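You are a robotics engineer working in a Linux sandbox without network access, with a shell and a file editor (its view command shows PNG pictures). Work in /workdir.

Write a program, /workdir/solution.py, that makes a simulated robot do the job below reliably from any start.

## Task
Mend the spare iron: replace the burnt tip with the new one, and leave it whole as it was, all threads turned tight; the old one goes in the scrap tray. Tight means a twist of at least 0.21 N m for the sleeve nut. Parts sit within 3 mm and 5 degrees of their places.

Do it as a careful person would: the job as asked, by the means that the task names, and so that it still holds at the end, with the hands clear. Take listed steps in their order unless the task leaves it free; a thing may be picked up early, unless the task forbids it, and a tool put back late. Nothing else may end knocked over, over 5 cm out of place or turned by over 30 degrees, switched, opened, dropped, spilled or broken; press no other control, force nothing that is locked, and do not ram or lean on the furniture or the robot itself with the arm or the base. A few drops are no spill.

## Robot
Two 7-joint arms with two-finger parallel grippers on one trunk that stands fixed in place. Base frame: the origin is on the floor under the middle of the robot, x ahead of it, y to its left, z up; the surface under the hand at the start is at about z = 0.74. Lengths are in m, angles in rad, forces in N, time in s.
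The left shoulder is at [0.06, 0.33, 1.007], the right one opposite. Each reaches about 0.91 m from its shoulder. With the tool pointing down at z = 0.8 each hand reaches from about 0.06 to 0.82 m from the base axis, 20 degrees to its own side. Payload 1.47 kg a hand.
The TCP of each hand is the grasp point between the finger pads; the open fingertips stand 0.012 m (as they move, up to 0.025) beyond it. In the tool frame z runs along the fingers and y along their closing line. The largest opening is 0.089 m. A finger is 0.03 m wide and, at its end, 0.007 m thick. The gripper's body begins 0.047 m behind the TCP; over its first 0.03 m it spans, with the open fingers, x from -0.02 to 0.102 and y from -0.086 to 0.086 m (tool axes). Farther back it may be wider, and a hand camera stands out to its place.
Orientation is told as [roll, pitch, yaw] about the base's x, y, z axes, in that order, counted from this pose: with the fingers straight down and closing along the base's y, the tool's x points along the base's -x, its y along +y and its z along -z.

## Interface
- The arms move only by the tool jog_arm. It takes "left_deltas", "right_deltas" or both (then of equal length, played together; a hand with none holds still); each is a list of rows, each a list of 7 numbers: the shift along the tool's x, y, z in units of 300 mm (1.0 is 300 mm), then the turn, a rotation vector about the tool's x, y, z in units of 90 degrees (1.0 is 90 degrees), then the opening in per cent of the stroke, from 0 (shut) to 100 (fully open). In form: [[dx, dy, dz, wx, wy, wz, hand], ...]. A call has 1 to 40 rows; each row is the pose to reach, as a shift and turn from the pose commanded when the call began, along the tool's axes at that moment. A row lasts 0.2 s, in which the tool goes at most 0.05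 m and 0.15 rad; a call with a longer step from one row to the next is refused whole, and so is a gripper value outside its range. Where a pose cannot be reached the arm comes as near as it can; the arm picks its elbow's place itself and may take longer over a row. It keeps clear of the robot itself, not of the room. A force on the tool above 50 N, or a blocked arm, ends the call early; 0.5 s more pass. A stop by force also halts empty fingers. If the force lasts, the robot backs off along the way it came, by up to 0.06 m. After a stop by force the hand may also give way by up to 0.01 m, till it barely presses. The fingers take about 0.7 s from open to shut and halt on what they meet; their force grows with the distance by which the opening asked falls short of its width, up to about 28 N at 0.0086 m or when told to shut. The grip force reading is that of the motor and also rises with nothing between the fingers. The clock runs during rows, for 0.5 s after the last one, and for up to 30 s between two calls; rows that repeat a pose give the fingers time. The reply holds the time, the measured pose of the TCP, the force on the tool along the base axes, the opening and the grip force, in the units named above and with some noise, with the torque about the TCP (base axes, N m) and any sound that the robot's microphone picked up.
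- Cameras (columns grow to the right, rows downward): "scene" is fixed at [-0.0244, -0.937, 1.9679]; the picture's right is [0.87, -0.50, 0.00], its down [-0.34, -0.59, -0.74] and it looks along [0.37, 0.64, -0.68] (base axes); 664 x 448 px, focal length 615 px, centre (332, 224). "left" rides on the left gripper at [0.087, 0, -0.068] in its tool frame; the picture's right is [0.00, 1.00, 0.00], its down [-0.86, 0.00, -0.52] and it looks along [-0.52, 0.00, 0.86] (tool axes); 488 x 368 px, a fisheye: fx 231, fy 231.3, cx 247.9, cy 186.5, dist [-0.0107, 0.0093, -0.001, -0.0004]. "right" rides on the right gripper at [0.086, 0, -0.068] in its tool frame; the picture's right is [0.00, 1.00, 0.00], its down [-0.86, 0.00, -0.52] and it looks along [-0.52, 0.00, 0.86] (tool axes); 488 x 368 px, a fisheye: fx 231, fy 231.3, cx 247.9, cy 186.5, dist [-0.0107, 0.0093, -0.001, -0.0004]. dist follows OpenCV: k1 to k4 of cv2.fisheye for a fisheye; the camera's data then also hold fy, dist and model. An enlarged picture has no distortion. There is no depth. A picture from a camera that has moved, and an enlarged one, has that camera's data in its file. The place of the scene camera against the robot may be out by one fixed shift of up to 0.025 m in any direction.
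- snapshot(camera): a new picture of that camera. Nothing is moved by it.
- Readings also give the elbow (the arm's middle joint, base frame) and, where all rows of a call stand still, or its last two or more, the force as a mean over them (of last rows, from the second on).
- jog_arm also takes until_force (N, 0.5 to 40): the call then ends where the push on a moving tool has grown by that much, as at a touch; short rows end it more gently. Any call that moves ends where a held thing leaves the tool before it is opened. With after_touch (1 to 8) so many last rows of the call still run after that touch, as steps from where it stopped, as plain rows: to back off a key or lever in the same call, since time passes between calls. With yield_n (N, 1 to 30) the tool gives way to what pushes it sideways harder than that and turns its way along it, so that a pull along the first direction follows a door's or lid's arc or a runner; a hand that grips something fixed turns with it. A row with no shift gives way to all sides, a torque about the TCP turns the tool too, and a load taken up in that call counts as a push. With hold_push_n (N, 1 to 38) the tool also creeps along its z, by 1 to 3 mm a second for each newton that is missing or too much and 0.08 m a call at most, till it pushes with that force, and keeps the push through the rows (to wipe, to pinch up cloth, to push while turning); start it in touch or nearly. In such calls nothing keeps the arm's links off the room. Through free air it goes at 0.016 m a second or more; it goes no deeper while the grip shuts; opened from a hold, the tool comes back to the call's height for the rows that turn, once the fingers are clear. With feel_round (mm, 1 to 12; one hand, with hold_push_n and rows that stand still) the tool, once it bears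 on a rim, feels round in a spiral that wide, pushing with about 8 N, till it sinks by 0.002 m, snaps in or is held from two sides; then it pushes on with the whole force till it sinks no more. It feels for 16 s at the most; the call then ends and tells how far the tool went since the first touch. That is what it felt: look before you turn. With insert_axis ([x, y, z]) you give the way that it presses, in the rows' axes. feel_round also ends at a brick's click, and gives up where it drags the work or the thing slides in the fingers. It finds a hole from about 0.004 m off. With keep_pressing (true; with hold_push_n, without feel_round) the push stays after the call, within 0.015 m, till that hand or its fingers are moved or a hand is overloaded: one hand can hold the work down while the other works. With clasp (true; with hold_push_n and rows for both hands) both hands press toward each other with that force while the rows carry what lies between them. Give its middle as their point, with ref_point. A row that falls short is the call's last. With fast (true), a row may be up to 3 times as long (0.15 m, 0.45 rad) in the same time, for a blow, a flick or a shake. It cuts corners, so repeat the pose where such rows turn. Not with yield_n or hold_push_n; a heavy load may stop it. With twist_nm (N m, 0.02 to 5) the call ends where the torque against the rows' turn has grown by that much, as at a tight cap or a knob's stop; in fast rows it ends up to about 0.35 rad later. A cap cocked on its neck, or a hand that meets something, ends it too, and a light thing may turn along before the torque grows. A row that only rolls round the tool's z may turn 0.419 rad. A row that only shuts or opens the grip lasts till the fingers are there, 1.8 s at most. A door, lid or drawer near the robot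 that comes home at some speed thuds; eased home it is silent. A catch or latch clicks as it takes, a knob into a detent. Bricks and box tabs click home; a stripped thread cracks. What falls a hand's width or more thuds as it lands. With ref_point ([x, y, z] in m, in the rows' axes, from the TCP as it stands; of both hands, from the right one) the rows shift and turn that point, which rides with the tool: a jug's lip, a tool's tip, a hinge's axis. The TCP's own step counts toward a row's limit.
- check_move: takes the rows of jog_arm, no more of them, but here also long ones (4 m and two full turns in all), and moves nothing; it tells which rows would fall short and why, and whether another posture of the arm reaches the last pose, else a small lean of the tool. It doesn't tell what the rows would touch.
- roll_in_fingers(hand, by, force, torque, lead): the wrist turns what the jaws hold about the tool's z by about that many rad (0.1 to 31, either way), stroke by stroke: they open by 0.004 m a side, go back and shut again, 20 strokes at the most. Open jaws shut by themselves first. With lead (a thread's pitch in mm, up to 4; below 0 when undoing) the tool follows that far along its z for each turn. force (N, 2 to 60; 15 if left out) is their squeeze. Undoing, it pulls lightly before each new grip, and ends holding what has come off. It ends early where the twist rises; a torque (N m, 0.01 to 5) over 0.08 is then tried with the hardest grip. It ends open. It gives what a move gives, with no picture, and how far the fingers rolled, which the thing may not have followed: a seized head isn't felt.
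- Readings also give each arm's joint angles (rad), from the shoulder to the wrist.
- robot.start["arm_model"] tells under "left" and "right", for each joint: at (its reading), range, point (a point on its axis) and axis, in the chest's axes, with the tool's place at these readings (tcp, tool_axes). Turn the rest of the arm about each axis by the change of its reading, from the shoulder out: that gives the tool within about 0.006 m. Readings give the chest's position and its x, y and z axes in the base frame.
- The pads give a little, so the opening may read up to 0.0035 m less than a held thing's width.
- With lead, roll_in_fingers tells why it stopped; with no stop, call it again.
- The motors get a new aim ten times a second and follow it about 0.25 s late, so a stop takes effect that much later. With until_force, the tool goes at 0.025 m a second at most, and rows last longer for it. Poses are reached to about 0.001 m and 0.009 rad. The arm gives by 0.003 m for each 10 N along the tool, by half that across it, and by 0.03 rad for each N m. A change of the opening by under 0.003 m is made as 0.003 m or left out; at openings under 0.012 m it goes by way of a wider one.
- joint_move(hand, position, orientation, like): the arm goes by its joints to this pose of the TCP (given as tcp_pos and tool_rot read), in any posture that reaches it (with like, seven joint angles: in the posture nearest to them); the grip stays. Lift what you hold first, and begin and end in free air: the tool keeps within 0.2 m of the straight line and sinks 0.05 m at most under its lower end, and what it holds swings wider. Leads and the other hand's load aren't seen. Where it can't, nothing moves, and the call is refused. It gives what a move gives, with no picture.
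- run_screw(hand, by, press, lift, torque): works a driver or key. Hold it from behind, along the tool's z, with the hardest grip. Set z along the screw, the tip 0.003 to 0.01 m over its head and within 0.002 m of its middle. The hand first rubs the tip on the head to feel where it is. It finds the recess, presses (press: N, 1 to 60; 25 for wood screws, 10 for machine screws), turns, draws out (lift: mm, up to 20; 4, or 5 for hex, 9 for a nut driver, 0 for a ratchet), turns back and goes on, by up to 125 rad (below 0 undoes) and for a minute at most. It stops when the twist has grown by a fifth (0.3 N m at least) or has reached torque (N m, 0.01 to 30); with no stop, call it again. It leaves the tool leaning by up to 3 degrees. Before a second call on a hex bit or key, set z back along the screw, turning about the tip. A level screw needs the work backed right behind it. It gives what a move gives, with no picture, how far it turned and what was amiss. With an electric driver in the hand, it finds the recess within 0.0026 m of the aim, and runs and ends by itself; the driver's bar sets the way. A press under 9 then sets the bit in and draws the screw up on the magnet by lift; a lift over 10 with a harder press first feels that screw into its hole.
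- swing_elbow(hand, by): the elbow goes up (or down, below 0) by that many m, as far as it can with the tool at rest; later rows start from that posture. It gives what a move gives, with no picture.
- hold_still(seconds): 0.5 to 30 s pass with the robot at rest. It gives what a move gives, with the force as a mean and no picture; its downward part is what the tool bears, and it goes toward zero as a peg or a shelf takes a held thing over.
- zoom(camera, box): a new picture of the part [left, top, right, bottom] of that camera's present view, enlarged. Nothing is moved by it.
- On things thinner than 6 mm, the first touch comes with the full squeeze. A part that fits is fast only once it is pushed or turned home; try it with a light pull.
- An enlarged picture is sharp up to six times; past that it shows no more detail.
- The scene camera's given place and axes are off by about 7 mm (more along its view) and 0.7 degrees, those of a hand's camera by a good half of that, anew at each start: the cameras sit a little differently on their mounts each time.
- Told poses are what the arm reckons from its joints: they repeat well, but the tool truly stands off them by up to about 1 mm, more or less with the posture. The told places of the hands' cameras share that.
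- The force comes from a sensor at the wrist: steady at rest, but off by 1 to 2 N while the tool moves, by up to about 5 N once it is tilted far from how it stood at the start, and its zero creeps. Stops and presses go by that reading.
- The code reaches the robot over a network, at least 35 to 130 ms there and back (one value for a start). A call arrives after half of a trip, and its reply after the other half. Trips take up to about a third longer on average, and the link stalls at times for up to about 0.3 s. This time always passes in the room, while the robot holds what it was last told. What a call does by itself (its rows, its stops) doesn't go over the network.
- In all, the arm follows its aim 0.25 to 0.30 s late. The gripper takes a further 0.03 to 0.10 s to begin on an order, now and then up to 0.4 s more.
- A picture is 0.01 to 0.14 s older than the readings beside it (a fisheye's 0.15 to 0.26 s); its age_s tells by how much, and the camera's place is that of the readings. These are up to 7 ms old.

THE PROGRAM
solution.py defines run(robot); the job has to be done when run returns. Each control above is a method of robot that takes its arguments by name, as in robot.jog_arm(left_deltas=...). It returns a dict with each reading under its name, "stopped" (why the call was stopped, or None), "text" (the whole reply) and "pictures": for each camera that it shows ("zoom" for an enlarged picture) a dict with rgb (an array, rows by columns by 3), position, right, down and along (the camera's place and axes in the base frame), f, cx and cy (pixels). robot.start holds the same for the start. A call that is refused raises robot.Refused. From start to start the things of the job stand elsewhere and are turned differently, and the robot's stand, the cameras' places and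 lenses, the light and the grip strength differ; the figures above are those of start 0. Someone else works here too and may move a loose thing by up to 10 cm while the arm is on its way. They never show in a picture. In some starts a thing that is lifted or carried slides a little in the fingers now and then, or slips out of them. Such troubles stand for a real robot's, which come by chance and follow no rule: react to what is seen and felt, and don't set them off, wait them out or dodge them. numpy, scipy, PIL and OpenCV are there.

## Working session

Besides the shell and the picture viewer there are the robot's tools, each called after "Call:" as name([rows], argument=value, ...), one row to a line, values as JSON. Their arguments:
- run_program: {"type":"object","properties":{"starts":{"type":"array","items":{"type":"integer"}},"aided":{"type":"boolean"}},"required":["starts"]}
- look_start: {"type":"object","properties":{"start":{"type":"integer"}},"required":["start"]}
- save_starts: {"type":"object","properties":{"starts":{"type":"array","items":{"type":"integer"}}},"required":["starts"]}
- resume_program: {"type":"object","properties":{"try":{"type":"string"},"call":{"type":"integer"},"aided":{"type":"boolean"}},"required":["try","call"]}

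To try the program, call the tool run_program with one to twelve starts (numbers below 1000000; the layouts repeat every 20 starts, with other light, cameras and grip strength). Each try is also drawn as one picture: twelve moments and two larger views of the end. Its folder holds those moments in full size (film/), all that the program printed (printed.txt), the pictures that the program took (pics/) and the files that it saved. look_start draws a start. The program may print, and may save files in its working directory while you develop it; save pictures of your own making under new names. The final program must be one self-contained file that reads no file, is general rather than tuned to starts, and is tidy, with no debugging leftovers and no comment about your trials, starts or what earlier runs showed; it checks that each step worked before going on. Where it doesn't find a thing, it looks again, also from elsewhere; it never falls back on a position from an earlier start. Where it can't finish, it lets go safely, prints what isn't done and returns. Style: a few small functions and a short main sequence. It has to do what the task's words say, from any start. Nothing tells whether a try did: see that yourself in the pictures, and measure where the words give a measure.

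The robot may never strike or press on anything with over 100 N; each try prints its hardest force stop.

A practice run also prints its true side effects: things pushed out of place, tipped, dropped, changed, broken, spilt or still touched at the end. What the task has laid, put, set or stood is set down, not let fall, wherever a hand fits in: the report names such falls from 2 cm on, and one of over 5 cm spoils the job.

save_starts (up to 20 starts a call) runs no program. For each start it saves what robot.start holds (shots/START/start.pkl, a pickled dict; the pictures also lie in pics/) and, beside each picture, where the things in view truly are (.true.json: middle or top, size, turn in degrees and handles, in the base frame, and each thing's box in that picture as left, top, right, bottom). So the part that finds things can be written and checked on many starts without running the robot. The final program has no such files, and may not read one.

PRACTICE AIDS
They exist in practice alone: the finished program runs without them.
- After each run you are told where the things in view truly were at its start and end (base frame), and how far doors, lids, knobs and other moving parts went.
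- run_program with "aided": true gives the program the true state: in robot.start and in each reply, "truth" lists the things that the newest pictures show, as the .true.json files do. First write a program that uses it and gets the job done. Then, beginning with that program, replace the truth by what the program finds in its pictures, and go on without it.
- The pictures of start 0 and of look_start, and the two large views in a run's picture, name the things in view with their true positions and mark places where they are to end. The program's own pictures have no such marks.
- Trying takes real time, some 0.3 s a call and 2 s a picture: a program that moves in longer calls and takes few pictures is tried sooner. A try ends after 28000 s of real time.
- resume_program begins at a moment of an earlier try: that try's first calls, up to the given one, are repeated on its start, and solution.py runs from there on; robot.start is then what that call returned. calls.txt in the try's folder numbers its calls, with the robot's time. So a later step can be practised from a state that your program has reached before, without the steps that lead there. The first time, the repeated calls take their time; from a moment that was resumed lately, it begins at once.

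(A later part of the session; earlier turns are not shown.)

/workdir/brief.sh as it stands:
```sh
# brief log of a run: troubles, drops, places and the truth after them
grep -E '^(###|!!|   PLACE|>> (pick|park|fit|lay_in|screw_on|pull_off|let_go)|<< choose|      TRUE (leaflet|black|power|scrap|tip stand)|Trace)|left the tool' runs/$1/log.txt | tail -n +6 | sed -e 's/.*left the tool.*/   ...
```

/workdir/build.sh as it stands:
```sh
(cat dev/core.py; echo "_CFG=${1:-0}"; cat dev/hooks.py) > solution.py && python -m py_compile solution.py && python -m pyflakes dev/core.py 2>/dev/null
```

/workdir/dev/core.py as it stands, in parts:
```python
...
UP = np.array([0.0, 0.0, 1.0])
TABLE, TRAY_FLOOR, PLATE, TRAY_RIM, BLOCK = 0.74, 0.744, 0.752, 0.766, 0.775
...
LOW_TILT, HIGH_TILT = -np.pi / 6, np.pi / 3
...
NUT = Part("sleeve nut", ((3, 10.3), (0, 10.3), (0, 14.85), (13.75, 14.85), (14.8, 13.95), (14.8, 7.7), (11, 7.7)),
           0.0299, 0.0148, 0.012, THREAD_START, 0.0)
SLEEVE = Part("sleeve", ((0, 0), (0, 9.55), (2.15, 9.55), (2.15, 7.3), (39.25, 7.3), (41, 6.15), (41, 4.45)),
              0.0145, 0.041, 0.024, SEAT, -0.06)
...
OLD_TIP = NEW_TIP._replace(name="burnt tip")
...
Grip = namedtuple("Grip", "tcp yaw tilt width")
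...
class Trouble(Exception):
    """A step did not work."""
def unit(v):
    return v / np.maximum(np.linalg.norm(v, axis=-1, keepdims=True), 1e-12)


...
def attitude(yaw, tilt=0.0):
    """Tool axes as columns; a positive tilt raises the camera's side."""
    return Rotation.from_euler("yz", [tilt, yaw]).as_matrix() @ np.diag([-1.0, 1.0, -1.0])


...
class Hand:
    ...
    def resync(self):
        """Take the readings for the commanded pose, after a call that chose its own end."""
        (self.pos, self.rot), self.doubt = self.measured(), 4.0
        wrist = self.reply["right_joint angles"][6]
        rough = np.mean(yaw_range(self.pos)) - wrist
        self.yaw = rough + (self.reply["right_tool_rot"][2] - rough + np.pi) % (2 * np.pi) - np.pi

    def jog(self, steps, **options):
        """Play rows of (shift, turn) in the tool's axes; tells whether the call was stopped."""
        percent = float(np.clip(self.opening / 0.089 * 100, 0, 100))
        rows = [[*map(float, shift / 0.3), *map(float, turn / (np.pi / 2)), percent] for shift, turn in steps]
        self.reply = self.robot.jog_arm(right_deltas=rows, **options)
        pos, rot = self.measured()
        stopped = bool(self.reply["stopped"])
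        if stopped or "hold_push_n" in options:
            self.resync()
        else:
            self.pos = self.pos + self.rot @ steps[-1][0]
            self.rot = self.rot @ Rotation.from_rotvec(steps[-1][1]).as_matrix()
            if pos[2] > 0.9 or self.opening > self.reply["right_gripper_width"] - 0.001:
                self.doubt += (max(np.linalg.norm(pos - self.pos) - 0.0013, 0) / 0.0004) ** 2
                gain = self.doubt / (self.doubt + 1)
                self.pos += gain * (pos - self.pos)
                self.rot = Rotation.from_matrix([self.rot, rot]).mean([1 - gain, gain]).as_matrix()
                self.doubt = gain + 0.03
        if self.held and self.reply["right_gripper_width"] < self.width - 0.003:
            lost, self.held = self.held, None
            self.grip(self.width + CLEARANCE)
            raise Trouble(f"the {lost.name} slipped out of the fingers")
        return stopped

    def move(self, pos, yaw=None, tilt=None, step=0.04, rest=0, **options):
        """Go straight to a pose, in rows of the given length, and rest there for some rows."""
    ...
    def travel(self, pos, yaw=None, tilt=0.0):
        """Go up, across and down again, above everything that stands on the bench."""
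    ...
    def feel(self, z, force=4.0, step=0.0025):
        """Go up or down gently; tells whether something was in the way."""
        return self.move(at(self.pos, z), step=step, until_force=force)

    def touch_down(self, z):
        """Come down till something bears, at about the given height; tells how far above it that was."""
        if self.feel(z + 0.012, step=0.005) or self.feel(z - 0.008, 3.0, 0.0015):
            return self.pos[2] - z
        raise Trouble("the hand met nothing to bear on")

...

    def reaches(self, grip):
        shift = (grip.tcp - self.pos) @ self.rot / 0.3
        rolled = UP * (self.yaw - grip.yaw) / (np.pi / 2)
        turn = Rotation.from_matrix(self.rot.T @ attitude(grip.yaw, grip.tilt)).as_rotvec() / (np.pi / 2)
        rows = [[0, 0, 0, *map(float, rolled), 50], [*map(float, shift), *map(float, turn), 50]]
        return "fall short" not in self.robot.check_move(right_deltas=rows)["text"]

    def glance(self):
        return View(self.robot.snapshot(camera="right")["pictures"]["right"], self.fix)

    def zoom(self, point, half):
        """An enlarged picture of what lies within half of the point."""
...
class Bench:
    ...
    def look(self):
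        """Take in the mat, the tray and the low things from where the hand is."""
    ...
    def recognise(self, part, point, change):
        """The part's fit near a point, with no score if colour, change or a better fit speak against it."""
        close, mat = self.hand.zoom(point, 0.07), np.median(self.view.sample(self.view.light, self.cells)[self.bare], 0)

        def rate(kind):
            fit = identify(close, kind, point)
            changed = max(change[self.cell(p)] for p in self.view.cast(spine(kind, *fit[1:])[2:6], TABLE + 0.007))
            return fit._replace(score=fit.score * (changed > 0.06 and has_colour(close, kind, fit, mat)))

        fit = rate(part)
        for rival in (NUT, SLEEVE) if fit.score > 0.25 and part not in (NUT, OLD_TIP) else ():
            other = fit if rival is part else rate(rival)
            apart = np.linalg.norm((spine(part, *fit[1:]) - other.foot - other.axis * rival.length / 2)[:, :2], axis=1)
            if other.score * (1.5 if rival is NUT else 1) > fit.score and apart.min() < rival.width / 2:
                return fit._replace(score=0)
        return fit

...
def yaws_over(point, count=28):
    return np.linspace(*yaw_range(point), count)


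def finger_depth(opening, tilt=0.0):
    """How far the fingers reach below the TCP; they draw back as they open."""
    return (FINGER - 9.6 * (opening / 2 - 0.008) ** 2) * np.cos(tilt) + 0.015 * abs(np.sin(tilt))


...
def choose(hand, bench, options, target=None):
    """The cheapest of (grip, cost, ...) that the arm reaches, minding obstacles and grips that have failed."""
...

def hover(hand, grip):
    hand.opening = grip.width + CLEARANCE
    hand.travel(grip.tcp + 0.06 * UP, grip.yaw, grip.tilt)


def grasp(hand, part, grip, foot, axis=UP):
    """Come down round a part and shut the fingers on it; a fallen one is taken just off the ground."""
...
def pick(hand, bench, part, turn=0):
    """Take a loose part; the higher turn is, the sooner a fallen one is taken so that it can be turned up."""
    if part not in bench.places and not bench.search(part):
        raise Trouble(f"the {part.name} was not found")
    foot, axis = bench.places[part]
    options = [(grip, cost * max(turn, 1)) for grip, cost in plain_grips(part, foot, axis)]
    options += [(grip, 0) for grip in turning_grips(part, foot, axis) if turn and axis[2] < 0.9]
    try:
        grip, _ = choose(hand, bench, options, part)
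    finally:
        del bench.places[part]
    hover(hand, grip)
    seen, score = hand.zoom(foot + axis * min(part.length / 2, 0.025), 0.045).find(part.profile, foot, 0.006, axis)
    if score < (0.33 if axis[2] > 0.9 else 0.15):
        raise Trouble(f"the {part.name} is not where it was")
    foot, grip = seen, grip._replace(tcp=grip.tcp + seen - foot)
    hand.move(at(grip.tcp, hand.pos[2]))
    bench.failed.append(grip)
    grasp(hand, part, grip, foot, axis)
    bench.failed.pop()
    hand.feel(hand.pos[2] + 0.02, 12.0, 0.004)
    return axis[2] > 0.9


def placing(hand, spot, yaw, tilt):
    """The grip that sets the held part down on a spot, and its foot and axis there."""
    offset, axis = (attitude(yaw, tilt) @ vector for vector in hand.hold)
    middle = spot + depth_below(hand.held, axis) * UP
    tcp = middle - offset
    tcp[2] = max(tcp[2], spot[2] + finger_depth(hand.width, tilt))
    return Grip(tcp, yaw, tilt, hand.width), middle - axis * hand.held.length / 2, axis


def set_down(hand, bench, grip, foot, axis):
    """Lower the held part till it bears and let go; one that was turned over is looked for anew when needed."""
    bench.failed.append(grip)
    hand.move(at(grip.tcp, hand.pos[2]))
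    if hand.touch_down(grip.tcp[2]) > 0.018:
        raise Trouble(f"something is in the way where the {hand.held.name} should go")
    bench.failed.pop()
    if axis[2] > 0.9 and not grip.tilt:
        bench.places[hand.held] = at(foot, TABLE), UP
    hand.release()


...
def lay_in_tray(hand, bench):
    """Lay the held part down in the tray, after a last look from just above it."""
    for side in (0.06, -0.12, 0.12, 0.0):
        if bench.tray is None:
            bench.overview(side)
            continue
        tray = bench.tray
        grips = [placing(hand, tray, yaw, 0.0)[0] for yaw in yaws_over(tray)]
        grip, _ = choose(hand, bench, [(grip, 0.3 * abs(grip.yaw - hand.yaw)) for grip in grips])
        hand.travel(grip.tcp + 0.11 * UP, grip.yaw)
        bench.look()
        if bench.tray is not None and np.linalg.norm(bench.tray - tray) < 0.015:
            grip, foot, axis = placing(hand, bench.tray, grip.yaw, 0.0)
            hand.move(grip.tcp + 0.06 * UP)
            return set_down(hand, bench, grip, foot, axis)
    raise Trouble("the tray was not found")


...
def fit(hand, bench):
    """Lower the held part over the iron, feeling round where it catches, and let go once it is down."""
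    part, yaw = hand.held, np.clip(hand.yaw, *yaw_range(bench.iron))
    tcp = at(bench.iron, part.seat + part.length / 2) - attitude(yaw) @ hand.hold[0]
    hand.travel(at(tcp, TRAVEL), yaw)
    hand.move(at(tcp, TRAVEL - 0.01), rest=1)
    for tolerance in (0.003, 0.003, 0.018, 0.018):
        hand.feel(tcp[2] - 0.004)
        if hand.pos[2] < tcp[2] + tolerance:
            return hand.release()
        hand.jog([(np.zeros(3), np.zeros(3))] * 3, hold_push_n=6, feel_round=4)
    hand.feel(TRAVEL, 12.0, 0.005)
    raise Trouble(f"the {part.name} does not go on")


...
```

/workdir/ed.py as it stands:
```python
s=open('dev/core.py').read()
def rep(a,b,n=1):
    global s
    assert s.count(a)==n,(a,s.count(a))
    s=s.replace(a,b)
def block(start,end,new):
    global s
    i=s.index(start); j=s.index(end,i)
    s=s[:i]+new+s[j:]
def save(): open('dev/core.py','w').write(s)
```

```bash
cd /workdir; python - <<'E'
exec(open('ed.py').read())
block("    def reaches(self, grip):","    def glance",'''    def reaches(self, grip):
        """Whether the arm gets to a pose by way of its roll, which may be over half a turn."""
        shift, rolled = (grip.tcp - self.pos) @ self.rot / 0.3, UP * (self.yaw - grip.yaw)
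        turn = Rotation.from_matrix(self.rot.T @ attitude(grip.yaw, grip.tilt)).as_rotvec()
        turn = min(turn, turn - 2 * np.pi * unit(turn), key=lambda way: np.linalg.norm(way - rolled))
        rows = [[0, 0, 0, *map(float, rolled / (np.pi / 2)), 50], [*map(float, shift), *map(float, turn / (np.pi / 2)), 50]]
        return "fall short" not in self.robot.check_move(right_deltas=rows)["text"]

''')
rep("self.feel(z - 0.008, 3.0, 0.0015)","self.feel(TABLE + 0.005, 3.0, 0.0015)")
rep('''self.reply["right_gripper_width"] < self.width - 0.003:''','''self.reply["right_gripper_width"] < min(self.width, self.held.width) - 0.003:''')
rep("(0.003, 0.003, 0.018, 0.018)","(0.003, 0.003, 0.028, 0.028)")
rep('''    if hand.touch_down(grip.tcp[2]) > 0.018:
        raise Trouble(f"something is in the way where the {hand.held.name} should go")
''','''    above = hand.touch_down(grip.tcp[2])
    if above > 0.018:
        hand.hold = hand.hold[0] - above * UP @ hand.rot, hand.hold[1]
        raise Trouble(f"the {hand.held.name} has slid in the fingers, or something is in its way")
''')
rep("for rival in (NUT, SLEEVE) if","for rival in (NUT, SLEEVE, OLD_TIP) if")
rep('''    hover(hand, grip)
    seen, score = hand.zoom(foot + axis''','''    bench.failed.append(grip)
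    hover(hand, grip)
    seen, score = hand.zoom(foot + axis''')
rep('''    bench.failed.append(grip)
    grasp(hand, part, grip, foot, axis)''','''    grasp(hand, part, grip, foot, axis)''')
rep('''    tcp = middle - offset
    tcp[2] = max(tcp[2], spot[2] + finger_depth(hand.width, tilt))
    return Grip(tcp, yaw, tilt, hand.width), middle - axis * hand.held.length / 2, axis
''','''    middle[2] = max(middle[2], spot[2] + finger_depth(hand.width, tilt) + offset[2])
    return Grip(middle - offset, yaw, tilt, hand.width), middle - axis * hand.held.length / 2, axis
''')
block("        tray = bench.tray\n","    raise Trouble(\"the tray was not found\")",'''        tray, options = bench.tray, []
        for yaw, tilt in product(yaws_over(tray), (0.0, LOW_TILT, -LOW_TILT)):
            grip, foot, axis = placing(hand, tray, yaw, tilt)
            fall = (foot + axis * hand.held.length / 2 - tray)[2]
            options.append((grip, 1000 * fall + 8 * bool(tilt) + 0.3 * abs(yaw - hand.yaw)))
        grip, _ = choose(hand, bench, options)
        hand.travel(grip.tcp + 0.12 * UP, grip.yaw)
        bench.look()
        if bench.tray is not None and np.linalg.norm(bench.tray - tray) < 0.015:
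            grip, foot, axis = placing(hand, bench.tray, grip.yaw, grip.tilt)
            hand.move(grip.tcp + 0.06 * UP, tilt=grip.tilt)
            return set_down(hand, bench, grip, foot, axis)
''')
save()
E
sh build.sh 2; sh brief.sh 022_start27 120 | grep -B6 -A3 'nothing to bear' | head -14; sh brief.sh 022_start30 120 | grep -B4 -A12 'did not get' | head -22; awk '/>> pick sleeve 1/{c=1} c' runs/022_start25/log.txt | grep -B8 -m1 'slipped' | cut -c1-150
```

```text
<< choose (([0.3568, -0.0392, 0.7669],-2.059,1.047,0.03),5.864,[0.3639, -0.0259, 0.755],[0.4655, 0.885, -0.0016]) 
>> pick sleeve nut 2
   PLACE sleeve nut ([0.3632, -0.0243, 0.755],[0.4625, 0.8866, 0.0])
<< choose (([0.3756, -0.0004, 0.7687],-2.052,-0.5236,0.0299),0) 
>> park
<< choose (([0.3115, -0.0444, 0.7663],-2.302,1.047,0.0296),0.07456,[0.3214, -0.0334, 0.74],[-0.0024, 0.0016, 1.0]) 
!! park the hand met nothing to bear on
!! put_on the hand met nothing to bear on
!! fasten the hand met nothing to bear on
>> let_go
>> park
<< choose (([0.4803, -0.1993, 0.7663],-1.922,1.047,0.0296),0.5138,[0.4854, -0.1854, 0.74],[-0.0029, 0.0006, 1.0]) 
>> let_go
>> pick new tip 1
   PLACE new tip ([0.4369, -0.0841, 0.7454],[-0.9941, -0.1082, 0.0])
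<< choose (([0.41, -0.087, 0.7691],0.1084,-0.5236,0.0107),0) 
!! pick the fingers did not get the new tip
!! put_on the fingers did not get the new tip
>> let_go
>> pick new tip 1
   PLACE new tip ([0.4353, -0.0877, 0.7454],[-0.9941, -0.1082, 0.0])
<< choose (([0.4432, -0.0868, 0.7649],-3.033,0,0.0107),9.6) 
>> park
<< choose (([0.4038, -0.0627, 0.7659],-3.318,0,0.0108),0.4856,[0.3958, -0.0613, 0.7453],[-0.9844, 0.1759, 0.002]) 
>> pick new tip 2
   PLACE new tip ([0.3958, -0.0638, 0.7454],[-0.9836, 0.1806, 0.0])
<< choose (([0.3692, -0.0589, 0.7691],-0.1816,-0.5236,0.0107),0) 
>> park
<< choose (([0.56, -0.1285, 0.7671],-2.141,1.047,0.0108),0.5878,[0.5732, -0.1079, 0.74],[0.0005, 0.0016, 1.0]) 
>> pick new tip 3
 #1587 jog_ t3162 n1 g30  p 0.5533 0.0664 0.7662 r 0.0 -0.002 -1.554 F 0.3 0.0 0.4 T -0.01 w 0.0268 0.1 q7 -1.157 
 #1588 jog_ t3163 n2 g0  p 0.5533 0.0664 0.7662 r 0.0 -0.002 -1.554 F 0.22 -0.08 0.36 T -0.01 w 0.0139 27.3 q7 -1.157 
 #1589 jog_ t3165 n6 g0 {'until_force': 12.0} p 0.5533 0.0672 0.7867 r 0.0 -0.002 -1.554 F 0.4 -0.1 -0.4 T -0.01 w 0.0139 28.3 q7 -1.15 
<< pick False 
>> park
 #1590 jog_ t3167 n5 g0  p 0.5529 0.0665 0.9304 r 0.002 0.003 -1.553 F 0.2 0.3 -0.5 T -0.01 w 0.0 22.3 q7 -1.101 | stopped in row 5 (right hand): the 
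      TRUE tip sleeve [0.551, 0.072, 0.748] tilt 94 yaw 18.0
 #1591 jog_ t3168 n2 g29  p 0.5533 0.0666 0.9303 r 0.004 0.005 -1.553 F 0.32 0.08 0.13 T -0.01 w 0.026 0.1 q7 -1.101 
!! park the sleeve slipped out of the fingers
```

```bash
cd /workdir; grep -B7 -m1 'nothing to bear' runs/022_start27/log.txt | cut -c1-250; grep -B12 -A1 -m1 'did not get' runs/022_start30/log.txt | cut -c1-150; grep 'TRUE new tip' runs/022_start30/log.txt | head -5; grep -B7 -m1 'nothing to bear' runs/022_start30/log.txt | cut -c1-250
```

```text
<< choose (([0.3115, -0.0444, 0.7663],-2.302,1.047,0.0296),0.07456,[0.3214, -0.0334, 0.74],[-0.0024, 0.0016, 1.0]) 
 #303 jog_ t482 n15 g0  p 0.3119 -0.0448 0.9552 r 0.005 1.049 -2.297 F -1.07 0.58 -1.08 T -0.18 w 0.0296 27.9 q7 -0.958 
      HELD sleeve nut [-0.0098, -0.0004, 0.0235] tilt 0 yaw -78.0
 #304 jog_ t483 n7 g0  p 0.3126 -0.0447 0.9489 r 0.004 1.049 -2.299 F -0.3 0.0 -0.7 T -0.12 w 0.0296 28.2 q7 -0.857 
 #305 jog_ t484 n1 g0  p 0.3125 -0.0443 0.9486 r -0.014 1.048 -2.314 F -0.8 0.1 -0.8 T -0.16 w 0.0296 28.3 q7 -0.871 
 #306 jog_ t485 n35 g0 {'until_force': 4.0} p 0.3129 -0.0444 0.9475 r -0.014 1.048 -2.314 F -0.8 -0.2 -0.9 T -0.13 w 0.0296 28.0 q7 -0.901 
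 #307 jog_ t486 n40 g0 {'until_force': 3.0} p 0.3141 -0.0457 0.9427 r -0.012 1.036 -2.313 F -0.9 0.3 -0.7 T -0.18 w 0.0296 27.1 q7 -0.955 
!! park the hand met nothing to bear on
 #199 check_move {} every row is in reach
<< choose (([0.41, -0.087, 0.7691],0.1084,-0.5236,0.0107),0) 
 #200 jog_ t319 n7 g26  p 0.4101 -0.0871 0.9545 r 0.001 -0.526 0.105 F 1.06 -0.83 -0.82 T 0.05 w 0.0224 0.0 q7 -1.967 
 #201 jog_ t321 n7 g26  p 0.4096 -0.0877 0.8291 r 0.001 -0.526 0.105 F 1.02 -0.46 -0.97 T 0.04 w 0.0224 0.1 q7 -1.429 
 #202 zoom {'camera': 'right', 'box': [186, 61, 326, 201]} 
<< find ([0.4355, -0.0862, 0.7454],0.4099) 
 #203 jog_ t322 n1 g26  p 0.4093 -0.0892 0.8288 r 0.001 -0.526 0.105 F 0.8 -0.4 -0.7 T 0.03 w 0.0224 0.0 q7 -1.429 
 #204 jog_ t324 n10 g26 {'until_force': 4.0} p 0.4081 -0.0894 0.7814 r 0.0 -0.526 0.105 F 1.2 -0.7 0.1 T 0.06 w 0.0224 0.3 q7 -1.011 
 #205 jog_ t325 n14 g26 {'until_force': 3.0} p 0.4079 -0.0895 0.7814 r 0.0 -0.526 0.107 F 1.2 -0.7 0.0 T 0.07 w 0.0224 0.3 q7 -1.014 | stopped in row 
 #206 jog_ t326 n1 g26  p 0.4091 -0.0891 0.7821 r 0.0 -0.526 0.105 F 1.0 -0.6 -1.0 T 0.06 w 0.0224 0.0 q7 -1.023 
 #207 jog_ t327 n2 g0  p 0.4092 -0.089 0.7822 r -0.003 -0.518 0.108 F 1.0 -0.46 -0.85 T 0.04 w 0.0 23.0 q7 -1.063 
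 #208 jog_ t329 n2 g26  p 0.4092 -0.089 0.7822 r -0.003 -0.518 0.108 F 1.0 -0.5 -0.85 T 0.04 w 0.0228 0.0 q7 -1.063 
!! pick the fingers did not get the new tip
!! put_on the fingers did not get the new tip
      TRUE new tip [0.415, -0.126, 0.783] tilt 0 yaw -112.0
      TRUE new tip [0.404, -0.089, 0.746] tilt 90 yaw -85.0
      TRUE new tip [0.405, -0.089, 0.766] tilt 90 yaw -85.0
      TRUE new tip [0.405, -0.089, 0.935] tilt 90 yaw -85.0
      TRUE new tip [0.365, -0.055, 0.934] tilt 90 yaw -101.0
      HELD tip sleeve [0.0141, -0.001, 0.0195] tilt 58 yaw 156.0
 #370 jog_ t769 n11 g0  p 0.5584 -0.1238 0.9552 r -0.007 1.047 -2.45 F 0.67 -1.56 -1.55 T 0.24 w 0.0144 27.6 q7 -2.316 
      HELD tip sleeve [0.0138, -0.0002, 0.0202] tilt 2 yaw 172.0
 #371 jog_ t771 n7 g0  p 0.5583 -0.124 0.8253 r -0.004 1.047 -2.451 F 0.63 -1.92 -1.71 T 0.23 w 0.0144 28.4 q7 -3.053 
 #372 jog_ t772 n1 g0  p 0.5584 -0.124 0.8255 r -0.004 1.047 -2.449 F 0.37 -1.72 -1.32 T 0.22 w 0.0144 27.9 q7 -3.053 
 #373 jog_ t775 n10 g0 {'until_force': 4.0} p 0.5588 -0.1243 0.7774 r -0.004 1.047 -2.449 F 0.3 -1.6 -1.3 T 0.22 w 0.0144 27.7 q7 -3.075 
 #374 jog_ t778 n14 g0 {'until_force': 3.0} p 0.5598 -0.1257 0.7715 r -0.021 1.047 -2.455 F 0.2 -1.5 -1.3 T 0.21 w 0.0144 28.2 q7 -3.068 
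!! park the hand met nothing to bear on
```

```bash
cd /workdir; python - <<'E'
exec(open('ed.py').read())
block('        stopped = bool(self.reply["stopped"])','            if pos[2] > 0.9 or self.opening','''        stopped, aim = bool(self.reply["stopped"]), self.pos + self.rot @ steps[-1][0]
        if stopped or "hold_push_n" in options or np.linalg.norm(pos - aim) > 0.006:
            self.resync()
        else:
            self.pos, self.rot = aim, self.rot @ Rotation.from_rotvec(steps[-1][1]).as_matrix()
''')
save()
E
sh build.sh 2
```

```text
(no output)
```

Call:
run_program(starts=[24,25,26,31,32,33,34,35], aided=true)

```text
start 24: the program ran to its end; ended at 819 s after 446 calls; force stops 0; side effects: none; picture: runs/023_start24/film.png
truly, at the start (base frame, m): new tip middle [0.3, 0.021, 0.783], turned -75.0 degrees; tip sleeve middle [0.455, 0.09, 0.851], turned -90.0 degrees; sleeve nut middle [0.455, 0.09, 0.829], turned -90.0 degrees; burnt tip middle [0.455, 0.09, 0.861], turned -90.0 degrees; scrap tray top [0.545, 0.049, 0.744], turned -108.0 degrees; power supply switch middle [0.528, -0.179, 0.782], turned to -12.0 degrees (shut -12.0, open 12.0); black plug middle [0.468, -0.209, 0.746], turned -90.0 degrees; tip stand middle [0.338, 0.031, 0.751], turned 15.0 degrees; black test lead middle [0.367, -0.24, 0.743]; black plug middle [0.474, -0.271, 0.746], turned -90.0 degrees; power supply middle [0.6, -0.228, 0.792], turned -90.0 degrees; scrap tray middle [0.545, 0.049, 0.753], turned -108.0 degrees; red plug middle [0.475, -0.332, 0.746], turned -90.0 degrees; red test lead middle [0.367, -0.362, 0.743]; red plug middle [0.467, -0.394, 0.746], turned -90.0 degrees
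truly, at the end (base frame, m): new tip middle [0.201, 0.1, 0.051], turned -45.0 degrees; tip sleeve middle [0.419, 0.212, 0.76], turned -93.0 degrees; sleeve nut middle [0.363, 0.137, 0.747], turned 62.0 degrees; burnt tip middle [0.544, 0.05, 0.75], turned 176.0 degrees; scrap tray top [0.545, 0.049, 0.744], turned -108.0 degrees; power supply switch middle [0.528, -0.179, 0.782], turned to -12.0 degrees (shut -12.0, open 12.0); tip stand middle [0.338, 0.031, 0.751], turned 15.0 degrees; scrap tray middle [0.545, 0.049, 0.753], turned -108.0 degrees; black plug middle [0.468, -0.209, 0.746], turned -90.0 degrees; power supply middle [0.6, -0.228, 0.792], turned -90.0 degrees; black test lead middle [0.367, -0.24, 0.743]; leaflet middle [0.745, 0.074, 0.873], turned -87.0 degrees; black plug middle [0.474, -0.271, 0.746], turned -90.0 degrees; red plug middle [0.475, -0.332, 0.746], turned -90.0 degrees
truly, parts that move: power supply switch turns from -12 (shut) to 12 (open) degrees: -12 at the start, -12 to -12 on the way, -12 at the end
the burnt tip slipped out of the fingers
the new tip slipped out of the fingers
the new tip was not found
the new tip was not found
the new tip was not found
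the new tip was not found
the new tip was not found
the fingers met something on their way to the new tip
the fingers met something on their way to the new tip
the new tip was not found
the new tip was not found
Not done: put on the new tip, put on the sleeve, fasten the sleeve nut.

start 25: the program ran to its end; ended at 841 s after 436 calls; force stops 0; side effects: iron nut on the floor; picture: runs/023_start25/film.png
truly, at the start (base frame, m): new tip middle [0.503, -0.061, 0.783], turned -63.0 degrees; tip sleeve middle [0.455, 0.04, 0.851], turned -90.0 degrees; sleeve nut middle [0.455, 0.04, 0.829], turned -90.0 degrees; burnt tip middle [0.455, 0.04, 0.861], turned -90.0 degrees; scrap tray top [0.359, 0.029, 0.744], turned -173.0 degrees; scrap tray middle [0.359, 0.029, 0.753], turned -173.0 degrees; power supply switch middle [0.528, -0.229, 0.782], turned to -12.0 degrees (shut -12.0, open 12.0); black test lead middle [0.367, -0.29, 0.743]; black plug middle [0.468, -0.259, 0.746], turned -90.0 degrees; black plug middle [0.474, -0.321, 0.746], turned -90.0 degrees; tip stand middle [0.538, -0.043, 0.751], turned 27.0 degrees; power supply middle [0.6, -0.278, 0.792], turned -90.0 degrees; leaflet middle [0.747, 0.05, 0.873], turned -91.0 degrees; red plug middle [0.475, -0.382, 0.746], turned -90.0 degrees; red test lead middle [0.367, -0.412, 0.743]
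truly, at the end (base frame, m): new tip middle [0.455, 0.041, 0.861], turned -63.0 degrees; tip sleeve middle [0.455, 0.041, 0.851], turned 47.0 degrees; sleeve nut middle [0.759, 0.057, 0.015], turned -161.0 degrees; burnt tip middle [0.359, 0.029, 0.75], turned -46.0 degrees; scrap tray top [0.359, 0.029, 0.744], turned -173.0 degrees; power supply switch middle [0.528, -0.229, 0.782], turned to -12.0 degrees (shut -12.0, open 12.0); tip stand middle [0.538, -0.043, 0.751], turned 27.0 degrees; scrap tray middle [0.359, 0.029, 0.753], turned -173.0 degrees; black plug middle [0.468, -0.259, 0.746], turned -90.0 degrees; power supply middle [0.6, -0.278, 0.792], turned -90.0 degrees; black test lead middle [0.367, -0.29, 0.743]; black plug middle [0.474, -0.321, 0.746], turned -90.0 degrees; leaflet middle [0.747, 0.05, 0.873], turned -91.0 degrees; red plug middle [0.475, -0.382, 0.746], turned -90.0 degrees
truly, parts that move: power supply switch turns from -12 (shut) to 12 (open) degrees: -12 at the start, -12 to -12 on the way, -12 at the end
the sleeve nut slipped out of the fingers
the sleeve slipped out of the fingers
the sleeve nut was not found
the sleeve nut was not found
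the sleeve nut was not found
the sleeve nut was not found
the sleeve nut was not found
the sleeve nut was not found
the sleeve nut was not found
the sleeve nut was not found
the sleeve nut was not found
the sleeve nut was not found
Not done: fasten the sleeve nut.

start 26: the program ran to its end; ended at 517 s after 303 calls; force stops 0; side effects: none; picture: runs/023_start26/film.png
truly, at the start (base frame, m): new tip middle [0.409, -0.232, 0.783], turned -67.0 degrees; tip sleeve middle [0.405, -0.06, 0.851], turned -90.0 degrees; sleeve nut middle [0.405, -0.06, 0.829], turned -90.0 degrees; burnt tip middle [0.405, -0.06, 0.861], turned -90.0 degrees; scrap tray top [0.37, 0.078, 0.744], turned -90.0 degrees; power supply switch middle [0.478, -0.329, 0.782], turned to -12.0 degrees (shut -12.0, open 12.0); power supply middle [0.55, -0.378, 0.792], turned -90.0 degrees; black plug middle [0.418, -0.359, 0.746], turned -90.0 degrees; black plug middle [0.424, -0.421, 0.746], turned -90.0 degrees; tip stand middle [0.446, -0.216, 0.751], turned 23.0 degrees; scrap tray middle [0.37, 0.078, 0.753], turned -90.0 degrees; black test lead middle [0.317, -0.39, 0.743]; red plug middle [0.425, -0.482, 0.746], turned -90.0 degrees; red plug middle [0.417, -0.544, 0.746], turned -90.0 degrees; test box middle [0.555, -0.575, 0.801], turned -90.0 degrees; red test lead middle [0.317, -0.512, 0.743]
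truly, at the end (base frame, m): new tip middle [0.405, -0.06, 0.861], turned -61.0 degrees; tip sleeve middle [0.405, -0.06, 0.85], turned -91.0 degrees; sleeve nut middle [0.405, -0.06, 0.829], turned 23.0 degrees; burnt tip middle [0.371, 0.079, 0.75], turned -65.0 degrees; scrap tray top [0.37, 0.078, 0.744], turned -90.0 degrees; scrap tray middle [0.37, 0.078, 0.753], turned -90.0 degrees; tip stand middle [0.446, -0.216, 0.751], turned 23.0 degrees; leaflet middle [0.689, -0.054, 0.873], turned -86.0 degrees; power supply switch middle [0.478, -0.329, 0.782], turned to -12.0 degrees (shut -12.0, open 12.0); black plug middle [0.418, -0.359, 0.746], turned -90.0 degrees; power supply middle [0.55, -0.378, 0.792], turned -90.0 degrees
truly, parts that move: power supply switch turns from -12 (shut) to 12 (open) degrees: -12 at the start, -12 to -12 on the way, -12 at the end
the sleeve slipped out of the fingers
the sleeve nut slipped out of the fingers
The iron has its new tip and is tight.

start 31: the program ran to its end; ended at 555 s after 325 calls; force stops 0; side effects: none; picture: runs/023_start31/film.png
truly, at the start (base frame, m): new tip middle [0.549, -0.198, 0.783], turned -60.0 degrees; tip sleeve middle [0.505, -0.06, 0.851], turned -90.0 degrees; sleeve nut middle [0.505, -0.06, 0.829], turned -90.0 degrees; burnt tip middle [0.505, -0.06, 0.861], turned -90.0 degrees; scrap tray top [0.424, -0.075, 0.744], turned -167.0 degrees; scrap tray middle [0.424, -0.075, 0.753], turned -167.0 degrees
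truly, at the end (base frame, m): new tip middle [0.505, -0.06, 0.861], turned -60.0 degrees; tip sleeve middle [0.505, -0.06, 0.85], turned 100.0 degrees; sleeve nut middle [0.505, -0.06, 0.829], turned 32.0 degrees; burnt tip middle [0.425, -0.077, 0.75], turned -52.0 degrees; scrap tray top [0.424, -0.075, 0.744], turned -167.0 degrees; scrap tray middle [0.424, -0.075, 0.753], turned -167.0 degrees; tip stand middle [0.583, -0.178, 0.751], turned 30.0 degrees; leaflet middle [0.8, -0.047, 0.873], turned -91.0 degrees; power supply switch middle [0.578, -0.329, 0.782], turned to -12.0 degrees (shut -12.0, open 12.0); black plug middle [0.518, -0.359, 0.746], turned -90.0 degrees; power supply middle [0.65, -0.378, 0.792], turned -90.0 degrees
truly, parts that move: power supply switch turns from -12 (shut) to 12 (open) degrees: -12 at the start, -12 to -12 on the way, -12 at the end
the sleeve slipped out of the fingers
The iron has its new tip and is tight.

start 32: the program ran to its end; ended at 952 s after 519 calls; force stops 0; side effects: iron tip burnt was dropped, not set down; picture: runs/023_start32/film.png
truly, at the start (base frame, m): new tip middle [0.339, -0.081, 0.783], turned -77.0 degrees; tip sleeve middle [0.405, 0.09, 0.851], turned -90.0 degrees; sleeve nut middle [0.405, 0.09, 0.829], turned -90.0 degrees; burnt tip middle [0.405, 0.09, 0.861], turned -90.0 degrees; scrap tray top [0.321, 0.066, 0.744], turned 26.0 degrees; power supply switch middle [0.478, -0.179, 0.782], turned to -12.0 degrees (shut -12.0, open 12.0); tip stand middle [0.378, -0.073, 0.751], turned 13.0 degrees; black plug middle [0.418, -0.209, 0.746], turned -90.0 degrees; power supply middle [0.55, -0.228, 0.792], turned -90.0 degrees; black test lead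 middle [0.317, -0.24, 0.743]; black plug middle [0.424, -0.271, 0.746], turned -90.0 degrees; red plug middle [0.425, -0.332, 0.746], turned -90.0 degrees; scrap tray middle [0.321, 0.066, 0.753], turned 26.0 degrees; red test lead middle [0.317, -0.362, 0.743]; red plug middle [0.417, -0.394, 0.746], turned -90.0 degrees
truly, at the end (base frame, m): new tip middle [0.405, 0.09, 0.861], turned -56.0 degrees; tip sleeve middle [0.405, 0.09, 0.85], turned -82.0 degrees; sleeve nut middle [0.405, 0.09, 0.829], turned 15.0 degrees; burnt tip middle [0.298, 0.033, 0.75], turned 28.0 degrees; scrap tray top [0.317, 0.065, 0.744], turned 26.0 degrees; scrap tray middle [0.317, 0.065, 0.753], turned 26.0 degrees; tip stand middle [0.378, -0.073, 0.751], turned 13.0 degrees; leaflet middle [0.694, 0.079, 0.873], turned -92.0 degrees; power supply switch middle [0.478, -0.179, 0.782], turned to -12.0 degrees (shut -12.0, open 12.0); black plug middle [0.418, -0.209, 0.746], turned -90.0 degrees; power supply middle [0.55, -0.228, 0.792], turned -90.0 degrees
truly, parts that move: power supply switch turns from -12 (shut) to 12 (open) degrees: -12 at the start, -12 to -12 on the way, -12 at the end
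the sleeve slipped out of the fingers
the burnt tip slipped out of the fingers
the fingers did not get the burnt tip
the fingers met something on their way to the burnt tip
the fingers met something on their way to the burnt tip
the fingers met something on their way to the burnt tip
the new tip slipped out of the fingers
The iron has its new tip and is tight.

start 33: the program ran to its end; ended at 570 s after 344 calls; force stops 0; side effects: none; picture: runs/023_start33/film.png
truly, at the start (base frame, m): new tip middle [0.344, -0.165, 0.783], turned -102.0 degrees; tip sleeve middle [0.405, -0.01, 0.851], turned -90.0 degrees; sleeve nut middle [0.405, -0.01, 0.829], turned -90.0 degrees; burnt tip middle [0.405, -0.01, 0.861], turned -90.0 degrees; scrap tray top [0.37, 0.128, 0.744], turned -90.0 degrees; scrap tray middle [0.37, 0.128, 0.753], turned -90.0 degrees; leaflet middle [0.596, -0.019, 0.873], turned -95.0 degrees; tip stand middle [0.384, -0.173, 0.751], turned -12.0 degrees; power supply switch middle [0.478, -0.28, 0.782], turned to -12.0 degrees (shut -12.0, open 12.0); black plug middle [0.418, -0.309, 0.746], turned -90.0 degrees; power supply middle [0.55, -0.328, 0.792], turned -90.0 degrees; black test lead middle [0.316, -0.34, 0.743]; black plug middle [0.424, -0.371, 0.746], turned -90.0 degrees
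truly, at the end (base frame, m): new tip middle [0.405, -0.01, 0.861], turned -102.0 degrees; tip sleeve middle [0.405, -0.01, 0.85], turned -88.0 degrees; sleeve nut middle [0.405, -0.01, 0.829], turned 78.0 degrees; burnt tip middle [0.368, 0.128, 0.749], turned -86.0 degrees; scrap tray top [0.367, 0.128, 0.744], turned -92.0 degrees; leaflet middle [0.596, -0.019, 0.873], turned -95.0 degrees; scrap tray middle [0.367, 0.128, 0.753], turned -92.0 degrees; tip stand middle [0.384, -0.173, 0.751], turned -12.0 degrees; power supply switch middle [0.478, -0.28, 0.782], turned to -12.0 degrees (shut -12.0, open 12.0); black plug middle [0.418, -0.309, 0.746], turned -90.0 degrees; power supply middle [0.55, -0.328, 0.792], turned -90.0 degrees
truly, parts that move: power supply switch turns from -12 (shut) to 12 (open) degrees: -12 at the start, -12 to -12 on the way, -12 at the end
the sleeve nut slipped out of the fingers
the burnt tip slipped out of the fingers
The iron has its new tip and is tight.

start 34: the program ran to its end; ended at 899 s after 496 calls; force stops 0; side effects: iron tip burnt was dropped, not set down; picture: runs/023_start34/film.png
truly, at the start (base frame, m): new tip middle [0.443, -0.109, 0.783], turned -63.0 degrees; tip sleeve middle [0.405, 0.04, 0.851], turned -90.0 degrees; sleeve nut middle [0.405, 0.04, 0.829], turned -90.0 degrees; burnt tip middle [0.405, 0.04, 0.861], turned -90.0 degrees; scrap tray top [0.37, 0.178, 0.744], turned -90.0 degrees; power supply switch middle [0.478, -0.23, 0.782], turned to -12.0 degrees (shut -12.0, open 12.0); tip stand middle [0.478, -0.091, 0.751], turned 27.0 degrees; scrap tray middle [0.37, 0.178, 0.753], turned -90.0 degrees; power supply middle [0.55, -0.278, 0.792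], turned -90.0 degrees; black plug middle [0.418, -0.259, 0.746], turned -90.0 degrees; leaflet middle [0.689, 0.043, 0.873], turned -89.0 degrees; black plug middle [0.424, -0.321, 0.746], turned -90.0 degrees; black test lead middle [0.316, -0.29, 0.743]; red plug middle [0.425, -0.382, 0.746], turned -90.0 degrees
truly, at the end (base frame, m): new tip middle [0.405, 0.04, 0.861], turned -63.0 degrees; tip sleeve middle [0.172, -0.025, 0.054], turned 52.0 degrees; sleeve nut middle [0.313, 0.056, 0.747], turned 63.0 degrees; burnt tip middle [0.362, 0.154, 0.75], turned -104.0 degrees; scrap tray top [0.37, 0.178, 0.744], turned -90.0 degrees; scrap tray middle [0.37, 0.178, 0.753], turned -90.0 degrees; tip stand middle [0.478, -0.091, 0.751], turned 27.0 degrees
truly, parts that move: power supply switch turns from -12 (shut) to 12 (open) degrees: -12 at the start, -12 to -12 on the way, -12 at the end
the sleeve slipped out of the fingers
the burnt tip slipped out of the fingers
the fingers met something on their way to the burnt tip
the fingers met something on their way to the burnt tip
the fingers met something on their way to the burnt tip
the fingers met something on their way to the burnt tip
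the fingers met something on their way to the sleeve
the sleeve was not found
the sleeve was not found
the sleeve was not found
the fingers met something on their way to the sleeve
the sleeve was not found
the fingers met something on their way to the sleeve
the sleeve was not found
the sleeve was not found
the fingers met something on their way to the sleeve
Not done: put on the sleeve, fasten the sleeve nut.

start 35: the program ran to its end; ended at 1319 s after 1163 calls; force stops 0; side effects: iron tip burnt was dropped, not set down; picture: runs/023_start35/film.png
truly, at the start (base frame, m): new tip middle [0.548, -0.153, 0.783], turned -12.0 degrees; tip sleeve middle [0.506, 0.067, 0.851], turned -45.0 degrees; sleeve nut middle [0.506, 0.067, 0.829], turned -45.0 degrees; burnt tip middle [0.506, 0.067, 0.861], turned -45.0 degrees; scrap tray top [0.383, 0.14, 0.744], turned -45.0 degrees; scrap tray middle [0.383, 0.14, 0.753], turned -45.0 degrees; leaflet middle [0.648, 0.198, 0.873], turned -52.0 degrees; tip stand middle [0.556, -0.114, 0.751], turned 78.0 degrees
truly, at the end (base frame, m): new tip middle [0.523, -0.047, 0.771], turned -14.0 degrees; tip sleeve middle [0.472, -0.081, 0.76], turned -39.0 degrees; sleeve nut middle [0.438, 0.006, 0.747], turned 115.0 degrees; burnt tip middle [0.383, 0.141, 0.75], turned -18.0 degrees; scrap tray top [0.383, 0.14, 0.744], turned -45.0 degrees; scrap tray middle [0.383, 0.14, 0.753], turned -45.0 degrees; leaflet middle [0.648, 0.198, 0.873], turned -52.0 degrees; tip stand middle [0.556, -0.114, 0.751], turned 78.0 degrees; door lever middle [0.503, 0.731, 1.021], turned to -0.0 degrees (shut 0.0, open 40.0); power supply switch middle [0.748, -0.072, 0.782], turned to -12.0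 degrees (shut -12.0, open 12.0)
truly, parts that move: door lever turns from 0 (shut) to 40 (open) degrees: -0 at the start, -0 to -0 on the way, -0 at the end; power supply switch turns from -12 (shut) to 12 (open) degrees: -12 at the start, -12 to -12 on the way, -12 at the end
the burnt tip slipped out of the fingers
the tray was not found
the burnt tip is not where it was
the fingers met something on their way to the burnt tip
the burnt tip is not where it was
the fingers met something on their way to the burnt tip
the fingers met something on their way to the burnt tip
the arm does not reach there
the arm does not reach there
the arm does not reach there
the arm does not reach there
the arm does not reach there
the arm does not reach there
the fingers met something on their way to the new tip
the arm does not reach there
the arm does not reach there
Not done: put on the new tip, put on the sleeve, fasten the sleeve nut.
```

```bash
cd /workdir; grep -E 'TRUE tip sl|###|!! (pick|park)|>> (pick|park|lay)|PLACE|choose' runs/023_start34/log.txt | sed -n 4,34p | cut -c1-120; echo; sh brief.sh 023_start35 120 | grep -v -E '!! (scrap|put_on)|let_go' | sed -n 5,60p
```

```text
<< choose (([0.3131, 0.0557, 0.766],0.2402,0,0.0293),0.03892,[0.3131, 0.0557, 0.7401],[-0.0027, 0.0024, 1.0]) 
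>> park
<< choose (([0.3229, -0.0363, 0.7784],0.09044,0,0.0144),0.02713,[0.3231, -0.0362, 0.74],[0.0003, -0.003, 1.0]) 
      TRUE tip sleeve [0.185, -0.04, 0.462] tilt 155 yaw 121.0
### DROPPED sleeve
      TRUE tip sleeve [0.172, -0.025, 0.054] tilt 93 yaw 52.0
!! park the sleeve slipped out of the fingers
>> lay_in_tray
<< choose (([0.3676, 0.177, 0.7759],-3.228,0,0.0108),20.48) 
### DROPPED burnt tip
   PLACE burnt tip ([0.3932, 0.1455, 0.7494],[-0.971, 0.2392, 0.0])
>> pick burnt tip
<< choose (([0.3656, 0.1631, 0.7639],-1.812,0,0.062),14.1) 
!! pick the fingers met something on their way to the burnt tip
   PLACE burnt tip ([0.3932, 0.1458, 0.7494],[-0.9733, 0.2295, 0.0])
>> pick burnt tip
<< choose (([0.3611, 0.1534, 0.7731],-3.373,-0.5236,0.0107),14.8) 
!! pick the fingers met something on their way to the burnt tip
   PLACE burnt tip ([0.3932, 0.1458, 0.7494],[-0.9733, 0.2295, 0.0])
>> pick burnt tip
<< choose (([0.3611, 0.1534, 0.7731],-0.2316,0.5236,0.0107),14.8) 
!! pick the fingers met something on their way to the burnt tip
   PLACE burnt tip ([0.3932, 0.1458, 0.7494],[-0.9733, 0.2295, 0.0])
>> pick burnt tip
<< choose (([0.3713, 0.151, 0.7731],-3.373,-0.5236,0.0107),12.7) 
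!! pick the fingers met something on their way to the burnt tip
   PLACE burnt tip ([0.3932, 0.1458, 0.7494],[-0.9733, 0.2295, 0.0])
>> pick new tip 1
<< choose (([0.4437, -0.1097, 0.793],0.07115,0,0.0107),0.02135) 
>> pick sleeve 1
   PLACE sleeve ([0.3166, 0.2235, 0.7497],[0.997, 0.0499, -0.0599])

>> park
<< choose (([0.4709, -0.0809, 0.7778],0.09488,0,0.0141),0.02846,[0.471, -0.0809, 0.74],[-0.0003, 0.003, 1.0]) 
>> pull_off burnt tip [0.505, 0.0671, 0.8297] 1.047
>> lay_in_tray
<< choose (([0.3807, 0.1395, 0.776],-2.682,0,0.0108),20.29) 
### DROPPED burnt tip
!! lay_in_tray the burnt tip slipped out of the fingers
   PLACE burnt tip ([0.4859, 0.2421, 0.7454],[-0.6978, -0.7162, 0.0])
>> pick burnt tip
<< choose (([0.4639, 0.2196, 0.7691],-2.343,0.5236,0.0107),14.1) 
>> lay_in_tray
<< choose (([0.3822, 0.1402, 0.7741],-2.28,0.5236,0.0108),13.39) 
!! lay_in_tray the tray was not found
>> park
<< choose (([0.5168, -0.0054, 0.7701],-1.932,0.5236,0.0108),0.8605,[0.5295, 0.0235, 0.7454],[-0.4028, -0.9153, -0.0013])
   PLACE burnt tip ([0.5281, 0.0242, 0.7454],[-0.3451, -0.9386, 0.0])
>> pick burnt tip
<< choose (([0.5188, -0.0011, 0.7649],-5.065,0,0.0107),5.4) 
>> lay_in_tray
<< choose (([0.3853, 0.1443, 0.7701],-4.884,0,0.0108),5.528) 
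   PLACE burnt tip ([0.496, 0.0001, 0.74],[0.0, 0.0, 1.0])
>> pick burnt tip
<< choose (([0.496, 0.0001, 0.781],-2.202,0,0.0107),0.6606) 
!! pick the burnt tip is not where it was
   PLACE burnt tip ([0.3985, 0.1597, 0.7494],[-0.2787, -0.9604, 0.0])
>> pick burnt tip
<< choose (([0.3831, 0.1319, 0.7639],-3.424,0,0.062),13.4) 
!! pick the fingers met something on their way to the burnt tip
   PLACE burnt tip ([0.4081, 0.1881, 0.7494],[-0.2787, -0.9604, 0.0])
>> pick burnt tip
<< choose (([0.3993, 0.1579, 0.7731],-1.853,0.5236,0.0107),14.1) 
>> lay_in_tray
<< choose (([0.383, 0.1399, 0.7741],-1.881,0.5236,0.0108),13.5) 
   PLACE burnt tip ([0.5574, -0.1229, 0.7454],[-0.3979, 0.9174, 0.0])
>> pick burnt tip
<< choose (([0.5522, -0.111, 0.7649],-4.303,0,0.0107),5.4) 
!! pick the burnt tip is not where it was
   PLACE burnt tip ([0.3933, 0.1697, 0.7494],[-0.2787, -0.9604, 0.0])
>> pick burnt tip
<< choose (([0.3846, 0.1399, 0.7639],-3.424,0,0.062),12) 
!! pick the fingers met something on their way to the burnt tip
   PLACE burnt tip ([0.5112, 0.1012, 0.7454],[-0.6761, -0.7369, 0.0])
>> pick burnt tip
<< choose (([0.4787, 0.0658, 0.7649],-2.313,0,0.0107),9.6) 
!! pick the fingers met something on their way to the burnt tip
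   PLACE burnt tip ([0.3929, 0.1705, 0.7494],[-0.3168, -0.9485, 0.0])
>> pick new tip 1
<< choose (([0.548, -0.1536, 0.793],-2.303,0,0.0107),0.6909) 
>> fit
>> pick new tip 1
   PLACE new tip ([0.5432, 0.0381, 0.74],[0.0, 0.0, 1.0])
!! choose the arm does not reach there
!! pick the arm does not reach there
>> pick new tip 1
   PLACE new tip ([0.5396, 0.0351, 0.74],[0.0, 0.0, 1.0])
!! choose the arm does not reach there
```

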